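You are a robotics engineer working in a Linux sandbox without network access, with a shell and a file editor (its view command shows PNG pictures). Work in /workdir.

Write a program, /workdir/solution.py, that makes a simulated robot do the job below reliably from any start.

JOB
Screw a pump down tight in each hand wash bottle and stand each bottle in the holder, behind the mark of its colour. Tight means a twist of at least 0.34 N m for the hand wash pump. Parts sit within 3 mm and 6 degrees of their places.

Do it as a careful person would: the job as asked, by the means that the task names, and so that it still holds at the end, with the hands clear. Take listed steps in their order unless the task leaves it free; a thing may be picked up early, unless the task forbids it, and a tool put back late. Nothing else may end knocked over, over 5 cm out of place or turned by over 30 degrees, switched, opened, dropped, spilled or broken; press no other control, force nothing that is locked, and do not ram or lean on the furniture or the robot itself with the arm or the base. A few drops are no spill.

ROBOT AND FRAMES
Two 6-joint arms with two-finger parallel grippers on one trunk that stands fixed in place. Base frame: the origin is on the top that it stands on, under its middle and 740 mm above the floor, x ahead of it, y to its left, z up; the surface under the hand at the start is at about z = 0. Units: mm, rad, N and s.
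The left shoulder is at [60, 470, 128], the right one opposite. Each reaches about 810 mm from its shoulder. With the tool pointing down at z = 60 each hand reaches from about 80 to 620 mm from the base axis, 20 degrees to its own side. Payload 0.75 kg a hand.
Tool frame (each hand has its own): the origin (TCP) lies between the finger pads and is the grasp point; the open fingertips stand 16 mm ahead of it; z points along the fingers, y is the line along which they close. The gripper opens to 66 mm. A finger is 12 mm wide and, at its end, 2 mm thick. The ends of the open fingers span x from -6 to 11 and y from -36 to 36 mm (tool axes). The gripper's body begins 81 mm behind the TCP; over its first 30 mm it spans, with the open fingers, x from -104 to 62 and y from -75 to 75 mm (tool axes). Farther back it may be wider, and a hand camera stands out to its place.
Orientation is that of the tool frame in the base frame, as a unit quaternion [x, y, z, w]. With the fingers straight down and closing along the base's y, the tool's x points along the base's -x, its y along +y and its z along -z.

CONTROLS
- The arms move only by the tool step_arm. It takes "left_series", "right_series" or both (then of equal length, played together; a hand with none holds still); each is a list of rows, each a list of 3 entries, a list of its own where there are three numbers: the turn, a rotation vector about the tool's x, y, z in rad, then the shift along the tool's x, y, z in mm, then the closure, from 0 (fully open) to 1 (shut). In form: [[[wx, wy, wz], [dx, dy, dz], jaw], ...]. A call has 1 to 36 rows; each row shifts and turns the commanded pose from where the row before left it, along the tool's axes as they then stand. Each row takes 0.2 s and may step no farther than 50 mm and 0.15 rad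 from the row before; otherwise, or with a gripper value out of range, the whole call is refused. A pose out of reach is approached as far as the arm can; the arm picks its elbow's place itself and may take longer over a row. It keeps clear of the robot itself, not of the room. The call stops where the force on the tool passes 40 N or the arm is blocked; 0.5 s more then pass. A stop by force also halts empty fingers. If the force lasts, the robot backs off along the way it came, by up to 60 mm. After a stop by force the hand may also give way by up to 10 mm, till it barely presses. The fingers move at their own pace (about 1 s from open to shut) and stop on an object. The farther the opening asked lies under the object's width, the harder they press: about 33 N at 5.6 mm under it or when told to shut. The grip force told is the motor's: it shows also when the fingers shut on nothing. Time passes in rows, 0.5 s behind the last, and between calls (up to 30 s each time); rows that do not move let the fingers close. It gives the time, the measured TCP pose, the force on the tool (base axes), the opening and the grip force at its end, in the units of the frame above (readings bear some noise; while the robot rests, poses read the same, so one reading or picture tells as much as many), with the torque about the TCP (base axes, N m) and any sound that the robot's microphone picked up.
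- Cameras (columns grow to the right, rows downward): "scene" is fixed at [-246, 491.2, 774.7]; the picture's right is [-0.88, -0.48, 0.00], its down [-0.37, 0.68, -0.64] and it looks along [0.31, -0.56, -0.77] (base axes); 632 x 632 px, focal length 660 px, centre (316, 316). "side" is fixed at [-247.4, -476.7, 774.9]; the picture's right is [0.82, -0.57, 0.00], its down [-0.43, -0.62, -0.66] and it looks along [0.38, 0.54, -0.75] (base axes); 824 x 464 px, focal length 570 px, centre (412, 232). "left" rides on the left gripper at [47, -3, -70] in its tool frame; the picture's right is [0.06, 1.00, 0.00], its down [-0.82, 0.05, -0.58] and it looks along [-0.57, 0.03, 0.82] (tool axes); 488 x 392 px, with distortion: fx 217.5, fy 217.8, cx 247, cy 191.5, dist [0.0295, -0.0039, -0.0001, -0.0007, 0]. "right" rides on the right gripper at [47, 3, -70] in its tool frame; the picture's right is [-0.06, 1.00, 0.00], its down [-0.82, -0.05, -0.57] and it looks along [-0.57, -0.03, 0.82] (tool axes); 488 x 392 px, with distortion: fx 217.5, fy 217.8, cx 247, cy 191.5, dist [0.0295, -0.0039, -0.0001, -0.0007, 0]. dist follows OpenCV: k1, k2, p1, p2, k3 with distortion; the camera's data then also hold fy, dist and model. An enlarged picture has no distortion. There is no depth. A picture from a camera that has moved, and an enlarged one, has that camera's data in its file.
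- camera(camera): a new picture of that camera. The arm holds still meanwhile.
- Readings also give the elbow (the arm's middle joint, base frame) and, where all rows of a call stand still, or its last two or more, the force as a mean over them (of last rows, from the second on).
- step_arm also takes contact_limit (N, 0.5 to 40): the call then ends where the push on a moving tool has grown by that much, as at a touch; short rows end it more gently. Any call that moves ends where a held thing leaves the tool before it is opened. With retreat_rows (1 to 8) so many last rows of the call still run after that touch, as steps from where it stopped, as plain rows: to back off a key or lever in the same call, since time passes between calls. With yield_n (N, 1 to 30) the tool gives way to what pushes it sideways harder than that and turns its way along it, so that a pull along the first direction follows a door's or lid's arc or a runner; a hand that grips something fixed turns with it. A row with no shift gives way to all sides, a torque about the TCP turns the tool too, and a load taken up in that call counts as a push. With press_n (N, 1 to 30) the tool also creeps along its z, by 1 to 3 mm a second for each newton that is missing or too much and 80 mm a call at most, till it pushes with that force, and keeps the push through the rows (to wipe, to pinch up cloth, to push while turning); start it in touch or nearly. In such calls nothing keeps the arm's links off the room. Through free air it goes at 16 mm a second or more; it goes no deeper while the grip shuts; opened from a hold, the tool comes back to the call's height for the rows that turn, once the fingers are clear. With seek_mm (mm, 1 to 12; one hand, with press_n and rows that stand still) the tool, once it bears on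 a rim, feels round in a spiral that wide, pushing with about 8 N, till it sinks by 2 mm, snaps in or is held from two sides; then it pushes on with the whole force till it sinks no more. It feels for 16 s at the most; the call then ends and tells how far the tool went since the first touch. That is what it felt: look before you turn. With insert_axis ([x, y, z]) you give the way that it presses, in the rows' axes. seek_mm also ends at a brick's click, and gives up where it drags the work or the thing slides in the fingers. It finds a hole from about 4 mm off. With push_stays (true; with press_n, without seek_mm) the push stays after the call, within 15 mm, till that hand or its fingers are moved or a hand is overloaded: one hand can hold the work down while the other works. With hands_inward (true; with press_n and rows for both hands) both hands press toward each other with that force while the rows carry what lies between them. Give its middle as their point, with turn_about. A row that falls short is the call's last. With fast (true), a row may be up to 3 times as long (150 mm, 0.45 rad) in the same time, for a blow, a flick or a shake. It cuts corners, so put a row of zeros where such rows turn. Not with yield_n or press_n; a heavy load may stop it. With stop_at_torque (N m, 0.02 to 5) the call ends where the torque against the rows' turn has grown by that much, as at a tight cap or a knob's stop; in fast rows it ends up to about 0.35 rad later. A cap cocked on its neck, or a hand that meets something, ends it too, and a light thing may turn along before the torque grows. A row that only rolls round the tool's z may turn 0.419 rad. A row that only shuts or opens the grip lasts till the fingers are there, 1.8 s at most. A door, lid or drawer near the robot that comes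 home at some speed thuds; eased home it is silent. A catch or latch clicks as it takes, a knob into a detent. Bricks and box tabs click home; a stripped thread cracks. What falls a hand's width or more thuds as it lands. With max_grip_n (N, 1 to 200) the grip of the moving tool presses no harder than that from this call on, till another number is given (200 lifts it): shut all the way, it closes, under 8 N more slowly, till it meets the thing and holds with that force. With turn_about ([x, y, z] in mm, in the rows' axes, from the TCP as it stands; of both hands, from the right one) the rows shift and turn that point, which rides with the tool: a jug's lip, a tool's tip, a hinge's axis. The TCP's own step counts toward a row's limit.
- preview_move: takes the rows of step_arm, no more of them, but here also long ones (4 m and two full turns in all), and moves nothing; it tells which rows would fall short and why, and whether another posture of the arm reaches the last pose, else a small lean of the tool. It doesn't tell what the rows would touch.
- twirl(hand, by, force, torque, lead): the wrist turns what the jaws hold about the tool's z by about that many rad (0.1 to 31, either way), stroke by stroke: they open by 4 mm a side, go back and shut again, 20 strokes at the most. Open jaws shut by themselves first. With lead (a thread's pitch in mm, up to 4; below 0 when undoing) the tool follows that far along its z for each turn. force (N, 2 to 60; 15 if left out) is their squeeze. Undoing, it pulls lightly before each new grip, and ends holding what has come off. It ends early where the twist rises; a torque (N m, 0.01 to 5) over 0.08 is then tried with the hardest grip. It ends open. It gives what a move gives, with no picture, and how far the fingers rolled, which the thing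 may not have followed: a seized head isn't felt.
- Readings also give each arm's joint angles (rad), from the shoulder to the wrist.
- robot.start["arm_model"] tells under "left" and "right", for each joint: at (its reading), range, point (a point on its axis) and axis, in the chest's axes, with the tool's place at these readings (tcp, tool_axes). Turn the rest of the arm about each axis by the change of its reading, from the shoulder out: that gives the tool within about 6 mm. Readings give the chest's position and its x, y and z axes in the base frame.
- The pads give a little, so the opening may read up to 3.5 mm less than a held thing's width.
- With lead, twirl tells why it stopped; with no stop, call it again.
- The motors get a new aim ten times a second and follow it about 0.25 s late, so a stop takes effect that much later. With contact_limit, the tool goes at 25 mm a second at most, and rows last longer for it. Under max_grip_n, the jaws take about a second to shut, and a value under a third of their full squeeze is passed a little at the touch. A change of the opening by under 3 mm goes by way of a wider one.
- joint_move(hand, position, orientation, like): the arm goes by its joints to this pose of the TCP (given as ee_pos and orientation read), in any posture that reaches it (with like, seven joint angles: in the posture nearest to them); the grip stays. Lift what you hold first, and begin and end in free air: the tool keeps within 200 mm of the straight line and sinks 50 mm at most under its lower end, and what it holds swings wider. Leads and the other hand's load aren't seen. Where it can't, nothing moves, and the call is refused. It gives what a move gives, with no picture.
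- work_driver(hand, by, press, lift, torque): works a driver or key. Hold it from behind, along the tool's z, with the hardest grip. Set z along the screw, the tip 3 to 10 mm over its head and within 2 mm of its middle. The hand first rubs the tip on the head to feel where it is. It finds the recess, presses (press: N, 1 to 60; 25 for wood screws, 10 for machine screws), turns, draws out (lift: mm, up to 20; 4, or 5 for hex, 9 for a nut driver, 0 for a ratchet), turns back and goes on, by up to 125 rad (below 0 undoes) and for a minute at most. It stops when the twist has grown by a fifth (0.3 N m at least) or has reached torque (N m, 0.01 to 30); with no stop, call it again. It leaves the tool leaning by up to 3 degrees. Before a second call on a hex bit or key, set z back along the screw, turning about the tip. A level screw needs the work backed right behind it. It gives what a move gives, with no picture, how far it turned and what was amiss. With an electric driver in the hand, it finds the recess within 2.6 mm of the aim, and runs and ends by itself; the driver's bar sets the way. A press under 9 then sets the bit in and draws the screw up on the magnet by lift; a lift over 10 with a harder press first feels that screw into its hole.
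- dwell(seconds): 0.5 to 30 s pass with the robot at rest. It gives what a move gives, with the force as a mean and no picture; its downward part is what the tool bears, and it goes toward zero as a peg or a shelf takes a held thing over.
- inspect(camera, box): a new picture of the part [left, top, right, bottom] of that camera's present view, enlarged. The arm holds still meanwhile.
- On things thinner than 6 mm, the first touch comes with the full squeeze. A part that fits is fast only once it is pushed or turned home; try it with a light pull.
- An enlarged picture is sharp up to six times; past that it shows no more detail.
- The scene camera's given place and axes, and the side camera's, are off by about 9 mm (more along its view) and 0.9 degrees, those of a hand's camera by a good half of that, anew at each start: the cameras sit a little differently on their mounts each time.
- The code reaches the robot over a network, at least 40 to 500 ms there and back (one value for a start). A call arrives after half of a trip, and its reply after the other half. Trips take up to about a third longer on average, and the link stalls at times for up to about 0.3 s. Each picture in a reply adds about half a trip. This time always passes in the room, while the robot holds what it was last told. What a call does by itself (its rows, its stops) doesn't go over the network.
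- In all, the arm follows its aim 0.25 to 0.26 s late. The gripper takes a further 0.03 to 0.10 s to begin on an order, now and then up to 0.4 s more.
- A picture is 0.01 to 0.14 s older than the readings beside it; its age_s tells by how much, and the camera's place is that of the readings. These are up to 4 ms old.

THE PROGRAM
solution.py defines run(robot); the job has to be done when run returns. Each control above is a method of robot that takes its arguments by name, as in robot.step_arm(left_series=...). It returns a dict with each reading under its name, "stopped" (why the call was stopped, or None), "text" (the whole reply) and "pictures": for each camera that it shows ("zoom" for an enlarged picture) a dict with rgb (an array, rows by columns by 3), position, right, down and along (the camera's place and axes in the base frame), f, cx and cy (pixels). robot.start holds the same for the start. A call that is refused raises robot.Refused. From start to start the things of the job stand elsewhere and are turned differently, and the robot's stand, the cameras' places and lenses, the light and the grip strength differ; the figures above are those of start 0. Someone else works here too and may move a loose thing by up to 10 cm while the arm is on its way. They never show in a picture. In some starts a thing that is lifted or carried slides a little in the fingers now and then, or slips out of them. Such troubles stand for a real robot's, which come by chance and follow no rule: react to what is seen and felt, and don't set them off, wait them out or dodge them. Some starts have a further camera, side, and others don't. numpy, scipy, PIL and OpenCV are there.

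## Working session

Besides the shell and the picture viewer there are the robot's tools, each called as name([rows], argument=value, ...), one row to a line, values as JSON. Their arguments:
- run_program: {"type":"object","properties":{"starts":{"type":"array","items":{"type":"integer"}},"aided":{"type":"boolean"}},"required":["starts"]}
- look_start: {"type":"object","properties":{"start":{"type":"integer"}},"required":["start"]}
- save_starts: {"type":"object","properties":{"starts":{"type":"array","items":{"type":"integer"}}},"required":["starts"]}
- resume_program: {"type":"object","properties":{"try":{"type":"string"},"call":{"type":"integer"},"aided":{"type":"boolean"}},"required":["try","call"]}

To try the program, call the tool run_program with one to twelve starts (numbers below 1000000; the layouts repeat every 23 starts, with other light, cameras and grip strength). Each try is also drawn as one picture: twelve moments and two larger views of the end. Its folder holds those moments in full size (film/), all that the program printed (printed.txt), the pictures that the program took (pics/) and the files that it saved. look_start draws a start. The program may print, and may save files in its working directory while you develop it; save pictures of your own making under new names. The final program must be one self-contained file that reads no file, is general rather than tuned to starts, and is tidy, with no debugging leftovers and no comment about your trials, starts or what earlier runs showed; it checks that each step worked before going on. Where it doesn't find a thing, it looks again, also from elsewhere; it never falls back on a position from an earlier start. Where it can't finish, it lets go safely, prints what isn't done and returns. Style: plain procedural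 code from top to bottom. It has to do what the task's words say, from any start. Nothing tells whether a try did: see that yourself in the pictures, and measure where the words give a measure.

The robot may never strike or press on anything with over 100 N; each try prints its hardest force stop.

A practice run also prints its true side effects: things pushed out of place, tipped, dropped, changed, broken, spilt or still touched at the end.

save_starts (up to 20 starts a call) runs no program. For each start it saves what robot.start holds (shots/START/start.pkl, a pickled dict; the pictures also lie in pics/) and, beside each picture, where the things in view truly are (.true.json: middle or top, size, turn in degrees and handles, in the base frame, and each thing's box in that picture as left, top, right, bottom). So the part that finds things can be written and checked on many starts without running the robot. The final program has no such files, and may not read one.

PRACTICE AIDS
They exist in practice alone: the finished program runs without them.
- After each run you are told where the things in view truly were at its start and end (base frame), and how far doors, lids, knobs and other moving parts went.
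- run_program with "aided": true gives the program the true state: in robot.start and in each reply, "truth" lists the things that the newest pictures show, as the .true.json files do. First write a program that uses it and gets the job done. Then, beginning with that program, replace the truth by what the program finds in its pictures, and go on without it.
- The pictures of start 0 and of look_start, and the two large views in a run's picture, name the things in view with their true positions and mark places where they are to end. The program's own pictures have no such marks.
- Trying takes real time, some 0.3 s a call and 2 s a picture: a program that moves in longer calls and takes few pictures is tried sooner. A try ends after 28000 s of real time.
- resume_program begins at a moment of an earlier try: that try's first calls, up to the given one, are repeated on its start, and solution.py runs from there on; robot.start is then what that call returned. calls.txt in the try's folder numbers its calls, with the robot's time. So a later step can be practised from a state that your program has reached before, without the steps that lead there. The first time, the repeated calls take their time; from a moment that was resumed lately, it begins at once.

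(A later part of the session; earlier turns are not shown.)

```bash
cd /workdir && ls && wc -l src/*.py && cat build.sh par.sh show.sh
```

```text
C008.pkl
C015.pkl
__pycache__
a.py
all.pkl
b.py
build.sh
core.py
dev.py
ed.py
em.py
lay.py
lib.py
lib0.py
mont.py
old
p.out
p1.out
p2.out
par.sh
pics
pnp.py
pnp1.pkl
pnp10.pkl
pnp17.pkl
pnp8.pkl
rp.py
runs
shots
show.sh
solution.py
src
start0
t.py
t2.py
t3.py
v
vis.py
x1.py
x_dev.py
   95 src/10_head.py
   83 src/20_kin.py
  115 src/30_move.py
  195 src/40_room.py
  247 src/50_see.py
  141 src/55_find.py
   49 src/60_cal.py
  191 src/65_look.py
  217 src/70_plan.py
  358 src/80_work.py
  101 src/90_main.py
 1792 total
#!/bin/bash
# build.sh [extra]: core.py = src/*.py; solution.py = core + extra
cd /workdir; cat src/*.py > core.py
if [ -n "$1" ]; then cat core.py "$@" > solution.py; else cp core.py solution.py; fi
python3 -m py_compile solution.py
#!/bin/bash
export OPENBLAS_NUM_THREADS=1; cd /workdir
(timeout 570 python3 t3.py 'range(0,23,2)' "$@" > p1.out 2>&1 & timeout 570 python3 t3.py 'range(1,23,2)' "$@" > p2.out 2>&1; wait); cat p1.out p2.out | sort -n -s -k1,1
#!/bin/bash
grep -v -E "TEXT|^  File|^    |^Traceback|run_path|refind|cal (left|right)" runs/$1*/printed.txt | cut -c1-${2:-200}
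```

```bash
cd /workdir && cat src/10_head.py src/20_kin.py src/30_move.py
```

```text
"""Screws a pump into each hand wash bottle and stands each bottle in the holder.

Lengths are in mm and angles in rad. A pose is a 4 x 4 matrix in the base frame.
"""
from contextlib import contextmanager
from itertools import islice

import cv2
import numpy as np
from scipy.optimize import least_squares
from scipy.sparse.csgraph import dijkstra
from scipy.spatial.distance import cdist
from scipy.spatial.transform import Rotation

HANDS = ("left", "right")
OTHER = {"left": "right", "right": "left"}
COLOURS = ("blue", "purple")
UP = np.array([0.0, 0.0, 1.0])

# What the program knows: the robot, its last readings, each arm's state and the things found.
S = {}


class Trouble(Exception):
    """A step did not work; the message says which."""


# ---------------------------------------------------------------- geometry

def unit(v):
    return np.asarray(v, float) / np.linalg.norm(v)


def rot(v):
    return cv2.Rodrigues(np.asarray(v, float))[0]


def pose(R, p):
    T = np.eye(4)
    T[:3, :3], T[:3, 3] = R, p
    return T


def inv(T):
    return pose(T[:3, :3].T, -T[:3, :3].T @ T[:3, 3])


def apply(T, P):
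    return np.asarray(P, float) @ T[:3, :3].T + T[:3, 3]


def twist(v):
    """The pose that turns by the rotation vector v[:3] and shifts by v[3:]."""
    return pose(rot(v[:3]), v[3:])


def untwist(T):
    return np.r_[Rotation.from_matrix(T[:3, :3]).as_rotvec(), T[:3, 3]]


def frame(p, z, x):
    """The pose at p with its z along z and its x as near to x as may be."""
    z = unit(z)
    x = unit(np.asarray(x, float) - z * np.dot(x, z))
    return pose(np.c_[x, np.cross(z, x), z], p)


def flat(x, y, yaw=0.0, z=0.0):
    return pose(rot([0, 0, yaw]), [x, y, z])


def moved(T, shift):
    return pose(T[:3, :3], T[:3, 3] + shift)


def heading(angle):
    return np.array([np.cos(angle), np.sin(angle), 0.0])


def bearing(v):
    return np.arctan2(v[1], v[0])


def wrap(angle):
    return (angle + np.pi) % (2 * np.pi) - np.pi


def levelled(T):
    return flat(T[0, 3], T[1, 3], bearing(T[:3, 0]))


def lean(T):
    return np.arccos(np.clip(T[2, 2], -1, 1))


# ---------------------------------------------------------------- the arms' kinematics

SHOULDER = {"left": np.array([60.0, 470.0, 128.0]), "right": np.array([60.0, -470.0, 128.0])}
SENSE = {"left": -1.0, "right": 1.0}
UPPER_ARM = np.array([59.55, 0.0, 300.0])
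FOREARM, WRIST_TO_TCP = 300.0, 199.8
# The joints' ranges, less a margin; the wrist's bend also keeps off its singular zero.
LOW = np.array([-2.9, -1.7, 0.15, -2.95, 0.25, -2.98])
HIGH = np.array([2.9, 1.17, 3.0, 2.95, 2.15, 2.98])
OPEN = 66.0


def turns(axis, angles):
    R = np.zeros((len(angles), 3, 3))
    i, j = (axis + 1) % 3, (axis + 2) % 3
    R[:, axis, axis] = 1
    R[:, i, i] = R[:, j, j] = np.cos(angles)
    R[:, j, i] = np.sin(angles)
    R[:, i, j] = -np.sin(angles)
    return R


def chain(hand, Q):
    """Tool poses, elbows and wrists for rows of joint angles."""
    Q, s = np.atleast_2d(Q), SENSE[hand]
    R = turns(2, s * Q[:, 0]) @ turns(1, Q[:, 1])
    elbow = SHOULDER[hand] + R @ UPPER_ARM
    R = R @ turns(1, Q[:, 2])
    wrist = elbow + FOREARM * R[:, :, 2]
    T = np.tile(np.eye(4), (len(Q), 1, 1))
    T[:, :3, :3] = R @ turns(2, s * Q[:, 3]) @ turns(1, Q[:, 4]) @ turns(2, s * Q[:, 5])
    T[:, :3, 3] = wrist + WRIST_TO_TCP * T[:, :3, 2]
    base = S[hand]["base"]
    return base @ T, apply(base, elbow), apply(base, wrist)


def fk(hand, q):
    return chain(hand, q)[0][0]


def ik(hand, T):
    """Rows of joint angles (elbow up, wrist bent forward) for tool poses; NaN out of reach."""
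    T, s = inv(S[hand]["base"]) @ np.reshape(T, (-1, 4, 4)), SENSE[hand]
    w = T[:, :3, 3] - WRIST_TO_TCP * T[:, :3, 2] - SHOULDER[hand]
    d, upper = np.linalg.norm(w, axis=1), np.linalg.norm(UPPER_ARM)
    yaw, slope = np.arctan2(w[:, 1], w[:, 0]), np.arccos(w[:, 2] / d)
    with np.errstate(invalid="ignore"):
        q2 = slope - np.arccos((upper ** 2 + d ** 2 - FOREARM ** 2) / (2 * upper * d))
        fore = slope + np.arccos((FOREARM ** 2 + d ** 2 - upper ** 2) / (2 * FOREARM * d))
    q2 -= np.arctan2(UPPER_ARM[0], UPPER_ARM[2])
    M = turns(1, -fore) @ turns(2, -yaw) @ T[:, :3, :3]
    return np.c_[s * yaw, q2, fore - q2, s * np.arctan2(M[:, 1, 2], M[:, 0, 2]),
                 np.arccos(np.clip(M[:, 2, 2], -1, 1)), s * np.arctan2(M[:, 2, 1], -M[:, 2, 0])]


def slack(hand, Q):
    """How far each row of true joint angles is from its nearest limit; below 0 out of reach."""
    Q = np.atleast_2d(Q) - S[hand]["offset"]
    return np.nan_to_num(np.minimum(Q - LOW, HIGH - Q).min(1), nan=-1.0)


def motor_angles(hand):
    """The joints as the motors read them, made finer by the TCP's reading."""
    now = S["now"]
    q = np.array(now[hand + "_joint angles"])[[0, 1, 3, 4, 5, 6]]
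    P = chain(hand, q + np.r_[np.zeros((1, 6)), 1e-4 * np.eye(6)])[0][:, :3, 3]
    J = (P[1:] - P[0]).T / 1e-4
    miss = apply(S[hand]["base"], now[hand + "_ee_pos"]) - P[0]
    return q + J.T @ np.linalg.solve(J @ J.T + 1e4 * np.eye(3), miss)


def angles(hand):
    return motor_angles(hand) + S[hand]["offset"]


def tool(hand):
    return fk(hand, angles(hand))


def width(hand):
    return S["now"][hand + "_grip_width"]


# ---------------------------------------------------------------- moving the soft joints

# How far each joint trails its command through friction.
FRICTION = np.array([4.0, 9.0, 8.5, 4.0, 2.5, 5.0]) * 1e-3


def sag(hand, Q):
    """How far the shoulder and the elbow come to rest below their commands."""
    T, elbow, wrist = chain(hand, Q)
    out = np.c_[np.cos(SENSE[hand] * Q[:, 0]), np.sin(SENSE[hand] * Q[:, 0])]
    e, w, t = (((P - SHOULDER[hand])[:, :2] * out).sum(1) for P in (elbow, wrist, T[:, :3, 3]))
    load = 0.35 * S[hand]["laden"]
    forearm = (1.25 + load) * (w - e) + (0.38 + load) * (t - w)
    drop = np.zeros_like(Q)
    drop[:, 1] = 2.4e-5 * ((2.25 + load) * e + forearm)
    drop[:, 2] = 2.6e-5 * forearm
    return drop


def rest_command(hand):
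    """The command under which the arm would rest where it is now."""
    q = motor_angles(hand)
    return q - sag(hand, q[None])[0]


def step(hand, rows, **options):
    S["now"] = S["robot"].step_arm(**{hand + "_series": rows}, **options)
    return S["now"]["stopped"]


def follow(hand, Q, **options):
    """Runs through rows of true joint angles, one in 0.2 s. Returns why it stopped, or None."""
    arm = S[hand]
    Q = np.atleast_2d(Q) - arm["offset"]
    last, commands = motor_angles(hand), [arm["command"]]
    for q, drop in zip(Q, sag(hand, Q)):
        arm["drag"] = np.clip(arm["drag"] + 4 * (q - last), -FRICTION, FRICTION)
        commands.append(q - drop + arm["drag"])
        last = q
    T = chain(hand, np.array(commands))[0]
    rows = []
    for a, b in zip(T, T[1:]):
        d = untwist(inv(a) @ b)
        n = int(max(np.linalg.norm(d[:3]) / 0.145, np.linalg.norm(d[3:]) / 49)) + 1
        for k in range(n):
            shift = rot(-d[:3] * k / n) @ d[3:] / n
            rows.append([(d[:3] / n).tolist(), shift.tolist(), arm["jaw"]])
    for i in range(0, len(rows), 36):
        stopped = step(hand, rows[i:i + 36], **options)
        if stopped:
            arm["command"], arm["drag"] = rest_command(hand), np.zeros(6)
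            return stopped
    arm["command"] = commands[-1]
    return None


def paced(hand, Q, speed):
    """Rows along a path of joint angles, at speed mm a row, with a soft start and stop."""
    Q = np.array(Q)
    T = chain(hand, Q)[0]
    length = np.maximum(np.linalg.norm(np.diff(T[:, :3, 3], axis=0), axis=1),
                        260 * np.abs(np.diff(Q, axis=0)).max(1))
    along = np.r_[0, np.cumsum(length + 1e-9)]
    n = int(np.ceil(along[-1] / speed)) + 3
    k = np.arange(n)
    s = np.cumsum(np.minimum(1, np.minimum((k + 1) / 2.5, ((n - k) / 4) ** 1.5)))
    return np.array([np.interp(s / s[-1] * along[-1], along, column) for column in Q.T]).T


def line(hand, A, B):
    """Joint angles along the straight line from one tool pose to another."""
    d = untwist(inv(A) @ B)
    n = int(max(np.linalg.norm(d[:3]) / 0.06, np.linalg.norm(d[3:]) / 10)) + 2
    return ik(hand, [A @ twist(d * t) for t in np.linspace(0, 1, n)])


def settle(hand, q, within=1.0):
    """Nudges an arm in free air till its TCP is that near to where the joint angles put it."""
    for _ in range(4):
        error = angles(hand) - q
        miss = np.linalg.norm(tool(hand)[:3, 3] - fk(hand, q)[:3, 3])
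        if S.get('verbose'): log('  settle',hand,tool(hand)[:3,3]-fk(hand,q)[:3,3],error*1000,*ft(hand))
        if miss < within and np.abs(error).max() < 0.02:
            return
        if miss > 2.5 or np.abs(error).max() > 0.02:
            S[hand]["command"] = S[hand]["command"] + 0.8 * error
        follow(hand, [q, q])
    if np.linalg.norm(tool(hand)[:3, 3] - fk(hand, q)[:3, 3]) > 6:
        raise Trouble(f"the {hand} arm does not get to where it is sent")


def slide(hand, T, speed=10, within=None, **options):
    """Moves the tool along a straight line. Returns why it stopped, or None."""
    Q = line(hand, tool(hand), T)
    if slack(hand, Q).min() < -0.04:
        raise Trouble(f"a pose is out of the {hand} arm's reach")
    stopped = follow(hand, paced(hand, Q, speed), **options)
    if within and not stopped:
        settle(hand, Q[-1], within)
    return stopped


def set_jaws(hand, opening, **options):
    """Opens or shuts the fingers, and returns the opening that they come to."""
    S[hand]["jaw"] = max(1 - opening / OPEN, 0.0)
    still = [[0, 0, 0], [0, 0, 0], S[hand]["jaw"]]
    step(hand, [still], **options)
    for _ in range(4):
        before = width(hand)
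        step(hand, [still])
        if abs(width(hand) - before) < 0.4:
            break
    return width(hand)
```

```bash
cd /workdir && cat src/40_room.py src/50_see.py
```

```text
# ---------------------------------------------------------------- keeping clear

# Balls (x, y, z, radius) that cover the gripper's body, a bottle and a pump in their own frames.
# A bottle's frame is at its foot. A pump's is amid its collar, z to the head and x along the nozzle.
BALLS = {
    "gripper": [(x, y, -90, 20) for x in (-8, 10) for y in (-58, -29, 0, 29, 58)]
    + [(52, 0, -86, 12), (48, 0, -100, 14), (0, 0, -125, 32), (0, 0, -165, 35), (0, 0, -200, 38),
       (-42, 0, -122, 20), (-80, 10, -122, 27), (-80, -10, -122, 27), (-98, 0, -126, 15)],
    "bottle": [(18 * np.cos(a), 18 * np.sin(a), 12, 12) for a in np.arange(6) * np.pi / 3]
    + [(0, 0, 36, 31), (0, 0, 66, 31), (0, 0, 100, 16)],
    "pump": [(0, 0, 0, 17), (0, 0, 22, 13), (18, 0, 25, 8), (36, 0, 23, 8), (0, 0, -22, 8),
             (0, 0, -38, 5), (1, 0, -53, 4), (2, 0, -68, 4), (3, 0, -83, 4), (4, 0, -97, 4)],
}
FINGER = [(1, 2, 11, 5), (1, 4, 0, 7), (1, 9, -14, 11), (-9, 14, -30, 11), (9, 14, -30, 11),
          (-16, 18, -46, 12), (16, 18, -46, 12), (-21, 20, -61, 12), (21, 20, -61, 12)]
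ARM_BALLS = 11
HOLDER_HALF = np.array([95.0, 50.0, 14.0])
LEAFLET_HALF = np.array([210.0, 97.0, 133.0])
LEAFLET_FACE = unit([0.0, -265.0, 160.0])


def kind(name):
    return name.split()[-1]


def placed(T, name):
    """The balls (x, y, z, radius) of a thing at T; those of a bottle include the pump that is in it."""
    balls = np.array(BALLS[kind(name)], float)
    if name in S["collar"]:
        balls = np.r_[balls, np.add(BALLS["pump"][:4], [0, 0, S["collar"][name], 0])]
    return np.c_[apply(T, balls[:, :3]), balls[:, 3]]


def ball_gap(a, b):
    return (cdist(a[:, :3], b[:, :3]) - a[:, 3:] - b[:, 3]).min()


def where(name):
    """A thing's pose, also while it is carried."""
    for hand in HANDS:
        if name in S[hand]["load"]:
            return tool(hand) @ S[hand]["load"][name]
    return S["things"][name]


def arm_balls(hand, Q, opening=OPEN, loaded=True):
    """Centres (for each row of joint angles) and radii of balls that cover an arm and its load."""
    T, elbow, wrist = chain(hand, Q)
    fingers = [(x, side * (opening / 2 + y), z, r) for x, y, z, r in FINGER for side in (-1, 1)]
    loads = [placed(held, name) for name, held in S[hand]["load"].items() if loaded]
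    balls = np.vstack([fingers, BALLS["gripper"], *loads])
    P = balls[:, :3] @ T[:, :3, :3].transpose(0, 2, 1) + T[:, None, :3, 3]
    upper = SHOULDER[hand] + np.linspace(0.5, 1, 4)[:, None] * (elbow - SHOULDER[hand])[:, None]
    fore = elbow[:, None] + np.linspace(0.1, 0.9, 7)[:, None] * (wrist - elbow)[:, None]
    return np.concatenate([P, upper, fore], 1), np.r_[balls[:, 3], [50] * 4, [36] * 7]


def beyond(D):
    """The distance from a solid, given how far points lie outside each pair of its faces."""
    return np.linalg.norm(np.maximum(D, 0), axis=-1) + np.minimum(D.max(-1), 0)


def room_gap(P, skip=()):
    """Distances of points from the wall, the robot's mast and all behind it, its feet, the holder and the leaflet."""
    foot, mast = np.array([0.0, 0.0, 90.0]), np.array([-160.0, 0.0, 470.0])
    along = np.clip((P - foot) @ mast / (mast @ mast), 0, 1.3)
    gaps = [630 - P[..., 0], 600 - np.abs(P[..., 1]),
            np.linalg.norm(P - foot - along[..., None] * mast, axis=-1) - 26,
            np.where(P[..., 0] < along * mast[0], np.abs(P[..., 1]), np.inf)]
    side = np.abs(P[..., 1]) - SHOULDER["left"][1]
    from_mast, from_shoulder = np.hypot(P[..., 0], P[..., 1]), np.hypot(P[..., 0] - SHOULDER["left"][0], side)
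    for out, top in ((from_mast - 48, 100), (from_shoulder - 104, 12), (from_shoulder - 63, 80),
                     (from_shoulder - 42, 160), (np.maximum(np.abs(side) - 46, P[..., 0]), 54)):
        gaps.append(beyond(np.stack([out, P[..., 2] - top], -1)))
    for name, half in (("holder", HOLDER_HALF), ("leaflet", LEAFLET_HALF)):
        if name in S["things"] and name not in skip:
            L = apply(inv(S["things"][name]), P)
            gap = beyond(np.abs(L - half[2] * UP) - half)
            if name == "leaflet":
                gap = np.maximum(gap, (L + [0, half[1], 0]) @ LEAFLET_FACE)
            gaps.append(gap)
    return np.min(gaps, 0)


def clearance(hand, Q, skip=(), opening=OPEN, other=None):
    """The arm's least distance from anything, for rows of joint angles.

    skip names things, "table" or "arm" (the other one) to leave out; other is where that arm is.
    """
    P, radii = arm_balls(hand, np.nan_to_num(Q), opening)
    gap = room_gap(P, skip)
    q, own = np.nan_to_num(np.atleast_2d(Q)), P[:, :-ARM_BALLS] - SHOULDER[hand]
    upper = (turns(2, SENSE[hand] * q[:, 0]) @ turns(1, q[:, 1]))[:, None, :, 2]
    along = np.clip((own * upper).sum(-1, keepdims=True), 0, UPPER_ARM[2])
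    gap[:, :-ARM_BALLS] = np.minimum(gap[:, :-ARM_BALLS], np.linalg.norm(own - along * upper, axis=-1) - 25)
    if "table" not in skip:
        gap = np.minimum(gap, P[..., 2] - S["floor"])
    carried = [name for h in HANDS for name in S[h]["load"]]
    balls = [placed(T, name) for name, T in S["things"].items()
             if kind(name) in BALLS and name not in skip and name not in carried]
    if "arm" not in skip:
        centres, sizes = arm_balls(OTHER[hand], angles(OTHER[hand]) if other is None else other)
        balls.append(np.c_[centres[0], sizes])
    if balls:
        balls = np.vstack(balls)
        near = (cdist(P.reshape(-1, 3), balls[:, :3]) - balls[:, 3]).min(1)
        gap = np.minimum(gap, near.reshape(gap.shape))
    return (gap - radii).min(1)


def leeway(hand, poses, skip=(), opening=OPEN, other=None):
    """The clearance at tool poses; less where a joint nears its limit, and below 0 out of reach."""
    Q = ik(hand, np.array(poses))
    room = 250 * slack(hand, Q)
    reached = room > 0
    if reached.any():
        room[reached] = np.minimum(room[reached], clearance(hand, Q[reached], skip, opening, other))
    return room


def route(hand, ends, margin, skip=(), joints=np.asarray):
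    """Legs of a path that keeps the margin, except near its two ends, as rows of joint angles.

    The ends are joint angles, or any other numbers that the function joints turns into such.
    Where no such path is found, it settles for a smaller margin.
    """
    for share, count in ((1.0, 110), (0.75, 160), (0.5, 220)):
        legs = find_route(hand, np.array(ends), share * margin, skip, joints, count)
        if legs:
            return legs
    raise Trouble(f"the {hand} arm finds no free way")


def find_route(hand, ends, margin, skip, joints, count):
    """The shortest free path through that many random waypoints, or None."""
    opening = 32.0 if S[hand]["load"] else width(hand)
    at_ends = clearance(hand, joints(ends), skip, opening) - 2

    def between(a, b):
        return np.linspace(a, b, int(np.abs(b - a).max() / 0.035) + 2)

    def free(a, b):
        X = between(a, b)
        Q, need = joints(X), np.minimum(margin, (at_ends + 50 * cdist(X, ends, "chebyshev")).min(1))
        return (slack(hand, Q).min() > -0.05 and np.abs(np.diff(Q, axis=0)).max() < 0.4 and
                all((clearance(hand, Q[k::4], skip, opening) >= need[k::4]).all() for k in range(min(4, len(Q)))))

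    def raised(T):
        rise = random.uniform(20, 220)
        return moved(T @ twist(rise * random.normal(0, [1e-3] * 3 + [0.2] * 3)), rise * (UP - random.random() * T[:3, 2]))

    if free(*ends):
        return [joints(between(*ends))]
    random, size = S["random"], ends.shape[1]
    along = np.clip(random.uniform(-0.6, 1.6, (5 * count, 1)), 0, 1)
    spread = random.normal(0, 1, (5 * count, size)) * random.uniform(0.2, 0.8, (5 * count, 1)) ** 2
    nodes = ends[0] + along * (ends[1] - ends[0]) + spread
    if joints is np.asarray:
        nodes[::3] = ik(hand, [raised(fk(hand, ends[k % 2])) for k in range(len(nodes[::3]))])
    nodes = nodes[slack(hand, joints(nodes)) > 0]
    nodes = np.r_[ends, nodes[clearance(hand, joints(nodes), skip, opening) > margin + 3][:count]]
    weighed = nodes * [1, 1, 0.6, 0.5, 0.5, 0.3][:size]
    cost, checked = cdist(weighed, weighed) ** 1.1 + 0.1, set()
    for _ in range(2 * count):
        length, before = dijkstra(cost, indices=0, return_predecessors=True)
        if np.isinf(length[1]):
            break
        path = [1]
        while path[0] != 0:
            path.insert(0, before[path[0]])
        blocked = [(i, j) for i, j in zip(path, path[1:]) if (i, j) not in checked and not free(nodes[i], nodes[j])]
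        checked.update(zip(path, path[1:]))
        if not blocked:
            return [joints(between(nodes[i], nodes[j])) for i, j in zip(path, path[1:])]
        for i, j in blocked:
            cost[i, j] = cost[j, i] = np.inf
    return None


def run_legs(hand, legs, speed):
    """Runs along the legs of a route, at speed mm a row."""
    stopped = follow(hand, np.vstack([paced(hand, leg, speed) for leg in legs] + [legs[-1][-1]]))
    if stopped:
        raise Trouble(f"the {hand} arm was stopped on its way: {stopped}")
    settle(hand, legs[-1][-1], 3.0)


def travel(hand, goal, speed=36, margin=22.0, skip=()):
    """Takes the arm through free air to a row of joint angles."""
    if slack(hand, goal)[0] < -0.04:
        raise Trouble(f"a pose is out of the {hand} arm's reach")
    if np.abs(angles(hand) - goal).max() > 0.02:
        run_legs(hand, route(hand, [angles(hand), goal], margin, skip), speed)


# ---------------------------------------------------------------- pictures

def given_eye(data):
    return frame(data["position"], data["along"], data["right"])


def eye(camera):
    """Where a camera truly is now."""
    return tool(camera) @ S[camera]["mount"] if camera in HANDS else S["fixed"][camera]


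def pixels(view, P):
    C = apply(inv(view["eye"]), P)
    xy = C[..., :2] / np.maximum(C[..., 2:], 1.0)
    if "dist" in view:
        r2 = np.minimum((xy ** 2).sum(-1, keepdims=True), 4)
        xy = xy * (1 + view["dist"][0] * r2 + view["dist"][1] * r2 ** 2)
    return xy * [view["f"], view.get("fy", view["f"])] + [view["cx"] - 0.5, view["cy"] - 0.5]


def blank_view(camera, at=None):
    """A view without a picture: the camera as it stands, or with its arm at those joint angles."""
    view = dict(S["lens"][camera], camera=camera, eye=eye(camera))
    mast = [(-160 * t, 0, 90 + 470 * t, 25) for t in np.arange(0, 1.3, 0.05)]
    blockers = [mast, [(0, 0, 30, 50), (0, 0, 70, 50)]]
    for hand in HANDS:
        q = angles(hand) if at is None or hand != camera else at
        P, radii = arm_balls(hand, q, width(hand), loaded=False)
        blockers.append(np.c_[P[0], radii + 1.5][:2 * len(FINGER) if hand == camera else None])
        if hand == camera:
            view.update(angles=q - S[hand]["offset"], eye=fk(hand, q) @ S[hand]["mount"])
    view["blockers"] = np.vstack(blockers)
    return view


def developed(view, data):
    """The view with a picture's lens data and with the cues that the things show in."""
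    view = {key: view[key] for key in ("camera", "eye", "angles", "blockers") if key in view}
    view.update({key: data[key] for key in ("rgb", "f", "fy", "cx", "cy", "dist") if key in data})
    r, g, b = cv2.split(cv2.GaussianBlur(data["rgb"].astype(np.float32), (0, 0), 0.8))
    view.update(light=(r + g + b) / 3, white=np.minimum(np.minimum(r, g), b),
                blue=(g + b) / 2 - r, purple=(r + b) / 2 - g)
    return view


def picture(camera, points=None):
    """A new view; with points, enlarged to the part that holds them."""
    view = blank_view(camera)
    if points is not None:
        size = np.array(view["rgb"].shape[1::-1])
        uv = np.clip(pixels(view, points), 0, size)
        half = np.clip((uv.max(0) - uv.min(0)) / 2, size.min() / 12, size / 2)
        centre = np.clip((uv.max(0) + uv.min(0)) / 2, half, size - half)
        box = np.r_[centre - half, centre + half].round().astype(int).tolist()
        return developed(view, S["robot"].inspect(camera=camera, box=box)["pictures"]["zoom"])
    return developed(view, S["robot"].camera(camera=camera)["pictures"][camera])


def visible(view, P, own=()):
    """Which points lie in the picture and are hidden by nothing but the things named in own."""
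    uv, size = pixels(view, P), view["rgb"].shape[1::-1]
    seen = (uv > 3).all(1) & (uv < np.subtract(size, 4)).all(1)
    balls = np.vstack([view["blockers"]] + [placed(where(name), name) for name in S["things"]
                                            if kind(name) in BALLS and name not in own])
    origin = view["eye"][:3, 3]
    length = np.linalg.norm(P - origin, axis=1, keepdims=True)
    to_balls = balls[:, :3] - origin
    along = (P - origin) / length @ to_balls.T
    off2 = (to_balls ** 2).sum(1) - along ** 2
    seen &= ~((off2 < balls[:, 3] ** 2) & (along > 0) & (along < length + 2)).any(1)
    return seen & ((P - origin) @ view["eye"][:3, 2] > 10)


def sample(image, uv):
    uv = uv.astype(np.float32)
    return cv2.remap(image, uv[..., 0], uv[..., 1], cv2.INTER_LINEAR, borderMode=cv2.BORDER_REPLICATE)


# ---------------------------------------------------------------- the things' shapes

def rings(*profile):
    """Points on level circles, each given as (radius, z) or (radius, z, x, y)."""
    a = np.arange(40) * np.pi / 20
    return np.vstack([np.c_[x + r * np.cos(a), y + r * np.sin(a), np.full(40, z)]
                      for r, z, x, y in (np.r_[ring, 0, 0][:4] for ring in profile)])


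def pipe(a, b, radius):
    return apply(frame(a, np.subtract(b, a), [0, 1, 0]), rings((radius, 0), (radius, np.linalg.norm(np.subtract(b, a)))))


def oblong(x, y, half_x, half_y, z):
    return np.array([[x + i * half_x, y + j * half_y, z] for i in (-1, 1) for j in (-1, 1)], float)


POCKETS = {"blue": np.array([-47.5, 5.85]), "purple": np.array([47.5, 5.85])}
POCKET_FLOOR, HOLDER_TOP = 7.0, 28.0
PUMP_TOP = [
    rings((16, -8.6), (16, 6.1), (14.8, 7.3)),
    rings((6.8, 21.4), (12, 24.1), (12, 27.5), (11, 28.5)),
    rings((9.6, 7), (9.6, 10.5)),
    rings((7.7, 10), (7.7, 15.3)),
    rings((6.8, 15), (6.8, 24)),
    np.array([[x, side * y, z] for x, y in ((2.4, 9.8), (39.5, 3.3), (42.8, 1.7))
              for side in (-1, 1) for z in (26.1, 28.3)]),
    pipe([6, 0, 23.1], [38.7, 0, 23.1], 2.4),
    pipe([38.2, 0, 23.6], [41.1, 0, 18.8], 2.2),
]
PUMP_TUBE = [
    rings((6.2, -8), (6.2, -29), (3.3, -35.3)),
    rings((3.3, -33), (3.3, -40.4)),
    rings((2.3, -41), (2.3, -61, 0.6, 0)),
    rings((2.3, -61, 0.6, 0), (2.3, -81, 2, 0)),
    rings((2.3, -81, 2, 0), (2.3, -99.5, 4, 0)),
]
BOTTLE_PARTS = [
    rings((29.3, 30.1), (29.3, 63.4)),
    rings((28.1, 63.4), (28.1, 72), (26.4, 78), (25.5, 84), (22.3, 89), (15.5, 93), (13, 94.9)),
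    rings((12.6, 96), (12.6, 111.4)),
]


def shape(name):
    """A thing as groups of convex parts. A group's outline is an edge in its cue, of that sign."""
    if name == "holder":
        groups = [([oblong(0, 0, 94.75, 49.8, 27.5)], "light", 1)]
        for colour, (x, y) in POCKETS.items():
            groups += [([oblong(x, -37, 19.9, 5.4, 28.0)], colour, 1), ([rings((30.4, 26.5, x, y))], "light", -1)]
        return groups
    if name == "leaflet":
        return [([np.r_[oblong(0, -97, 210, 0, 2), oblong(0, 63, 210, 0, 265)]], "white", 1)]
    if kind(name) == "neck":
        return [(BOTTLE_PARTS, name.split()[0], 1), ([rings((10.6, 111.4))], name.split()[0], -1)]
    if kind(name) != "bottle":
        return [(PUMP_TOP if name == "pump top" else PUMP_TOP + PUMP_TUBE, "white", 1)]
    if name in S["collar"]:
        return [(BOTTLE_PARTS[:2], name.split()[0], 1), ([P + S["collar"][name] * UP for P in PUMP_TOP], "white", 1)]
    return [(BOTTLE_PARTS, name.split()[0], 1)]


def corners(name, T, margin):
    """Points round a thing, that far out from it."""
    P = apply(T, np.vstack([part for parts, _, _ in shape(name) for part in parts]))
    return np.vstack([P + margin * side * axis for axis in np.eye(3) for side in (-1, 1)])


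def rim(view, T, P, spacing):
    """Points along a convex part's outline in a view, their normals, and the half-planes round it."""
    uv = pixels(view, apply(T, P))
    a = cv2.convexHull(uv.astype(np.float32), returnPoints=False).ravel()
    b = np.roll(a, -1)
    d, depth = uv[b] - uv[a], apply(inv(view["eye"]) @ T, P[a])[:, 2]
    along = np.r_[0, np.cumsum(np.linalg.norm(d, axis=1) * np.abs(depth) / view["f"] + 1e-6)]
    count = int(np.clip(along[-1] / spacing, 6, 120))
    s = (np.arange(count) + 0.5) * along[-1] / count
    i = np.searchsorted(along, s) - 1
    out = np.c_[d[:, 1], -d[:, 0]] / (np.linalg.norm(d, axis=1, keepdims=True) + 1e-9)
    points = P[a[i]] + (P[b[i]] - P[a[i]]) * ((s - along[i]) / np.diff(along)[i])[:, None]
    return points, out[i], (out, (out * uv[a]).sum(1))


def outline(view, name, T, spacing=2.0):
    """Each group's outline in a view: points, outward normals, cue and sign. Later groups lie in front."""
    groups, hulls = [], []
    for parts, cue, sign in shape(name)[::-1]:
        points, normals, own = zip(*(rim(view, T, P, spacing) for P in parts))
        owner = len(hulls) + np.repeat(np.arange(len(parts)), [len(P) for P in points])
        points, normals, hulls = np.vstack(points), np.vstack(normals), hulls + list(own)
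        beside = pixels(view, apply(T, points)) + 2 * normals
        keep = np.all([(owner == k) | ((beside @ out.T - limit).max(1) > 0)
                       for k, (out, limit) in enumerate(hulls)], 0)
        groups.append((points[keep], normals[keep], cue, sign))
    return groups


def outline_points(view, name, T, spacing=2.0):
    return apply(T, np.vstack([group[0] for group in outline(view, name, T, spacing)]))


def edges(view, name, T, reach, own=()):
    """The edges within reach (mm) of a thing's outline: model points, normals, pixels, weights, scale."""
    found = []
    for X, n, cue, sign in outline(view, name, T):
        seen = visible(view, apply(T, X), (name, *own))
        if not seen.any():
            continue
        X, n = X[seen], n[seen]
        uv = pixels(view, apply(T, X))
        scale = view["f"] / apply(inv(view["eye"]) @ T, X)[:, 2]
        window = np.maximum(reach * scale, 2.0)
        stride, s = np.maximum(window / 10, 0.5), np.arange(-14, 15)
        profile = sign * sample(view[cue], uv[:, None] + n[:, None] * np.outer(stride, s)[..., None])
        drop = cv2.filter2D(profile, -1, np.array([[1, 1.2, 0.8, 0, -0.8, -1.2, -1]]) / 3)[:, 3:-3]
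        a, b, c, s = drop[:, :-2], drop[:, 1:-1], drop[:, 2:], s[4:-4]
        peaks = b * (b >= np.maximum(a, c)) * np.exp(-0.5 * np.outer(stride / window, s) ** 2)
        best = np.arange(len(X)), peaks.argmax(1)
        offset = (s[best[1]] + np.clip(0.5 * (a - c) / np.minimum(a - 2 * b + c, -1e-6), -1, 1)[best]) * stride
        least = 1.0 if cue in COLOURS else 2.0 if sign < 0 else 4.0
        weight = np.clip(peaks[best] / least / 2 - 0.5, 0, 1)
        found.append(np.c_[X, n, uv + n * offset[:, None], weight, scale])
    return np.vstack(found) if found else np.zeros((0, 9))


def fit(view, name, start, spread, reaches, pivot=None, own=()):
    """Turns and shifts a thing in the pivot's frame, by about spread, till its outline lies on edges.

    Returns the pose, the share of the visible outline that was found, the number of points in
    view and the information matrix.
    """
    if pivot is None:
        pivot = pose(np.eye(3), start[:3, 3])

    def nudged(d):
        return pivot @ twist(d) @ inv(pivot) @ start

    def misses(d):
        return ((pixels(view, apply(nudged(d), E[:, :3])) - E[:, 5:7]) * E[:, 3:5]).sum(1)

    d = np.zeros(6)
    for reach in reaches:
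        E = edges(view, name, nudged(d), reach, own)
        if len(E) < 12:
            return start, 0.0, len(E), None
        prior, scale = len(E) / 25 / np.maximum(spread, 1e-6) ** 2, E[:, 8]
        J = np.array([(misses(d + h) - misses(d)) / h.sum() for h in np.diag([1e-4] * 3 + [1e-2] * 3)]).T
        for _ in range(4):
            r = misses(d)
            w = E[:, 7] / (1 + (r / np.maximum(reach * scale / 3, 0.6)) ** 2) / np.maximum(scale / 2, 1) ** 2
            A = J.T @ (J * w[:, None])
            d = d - np.linalg.solve(A + np.diag(prior), J.T @ (w * r) + prior * d)
    near = np.abs(misses(d)) < np.maximum(1.1 * scale, 1.0)
    return nudged(d), (near * E[:, 7]).mean(), len(E), A


def best_fit(view, name, start, spread, pivot=None, own=(), widths=(2, 5, 16)):
    """The best of fits that reach ever farther from the start. A farther one has to be plainly better."""
    best = None
    for widest in widths:
        reaches = [reach for reach in (16, 12, 9, 7, 5, 3, 2, 1.5, 1.2) if reach <= widest]
        result = fit(view, name, start, np.multiply(spread, max(widest / 6, 1)), reaches, pivot, own)
        if best is None or result[1] > best[1] + 0.04:
            best = result
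        if best[1] > 0.9:
            break
    return best
```

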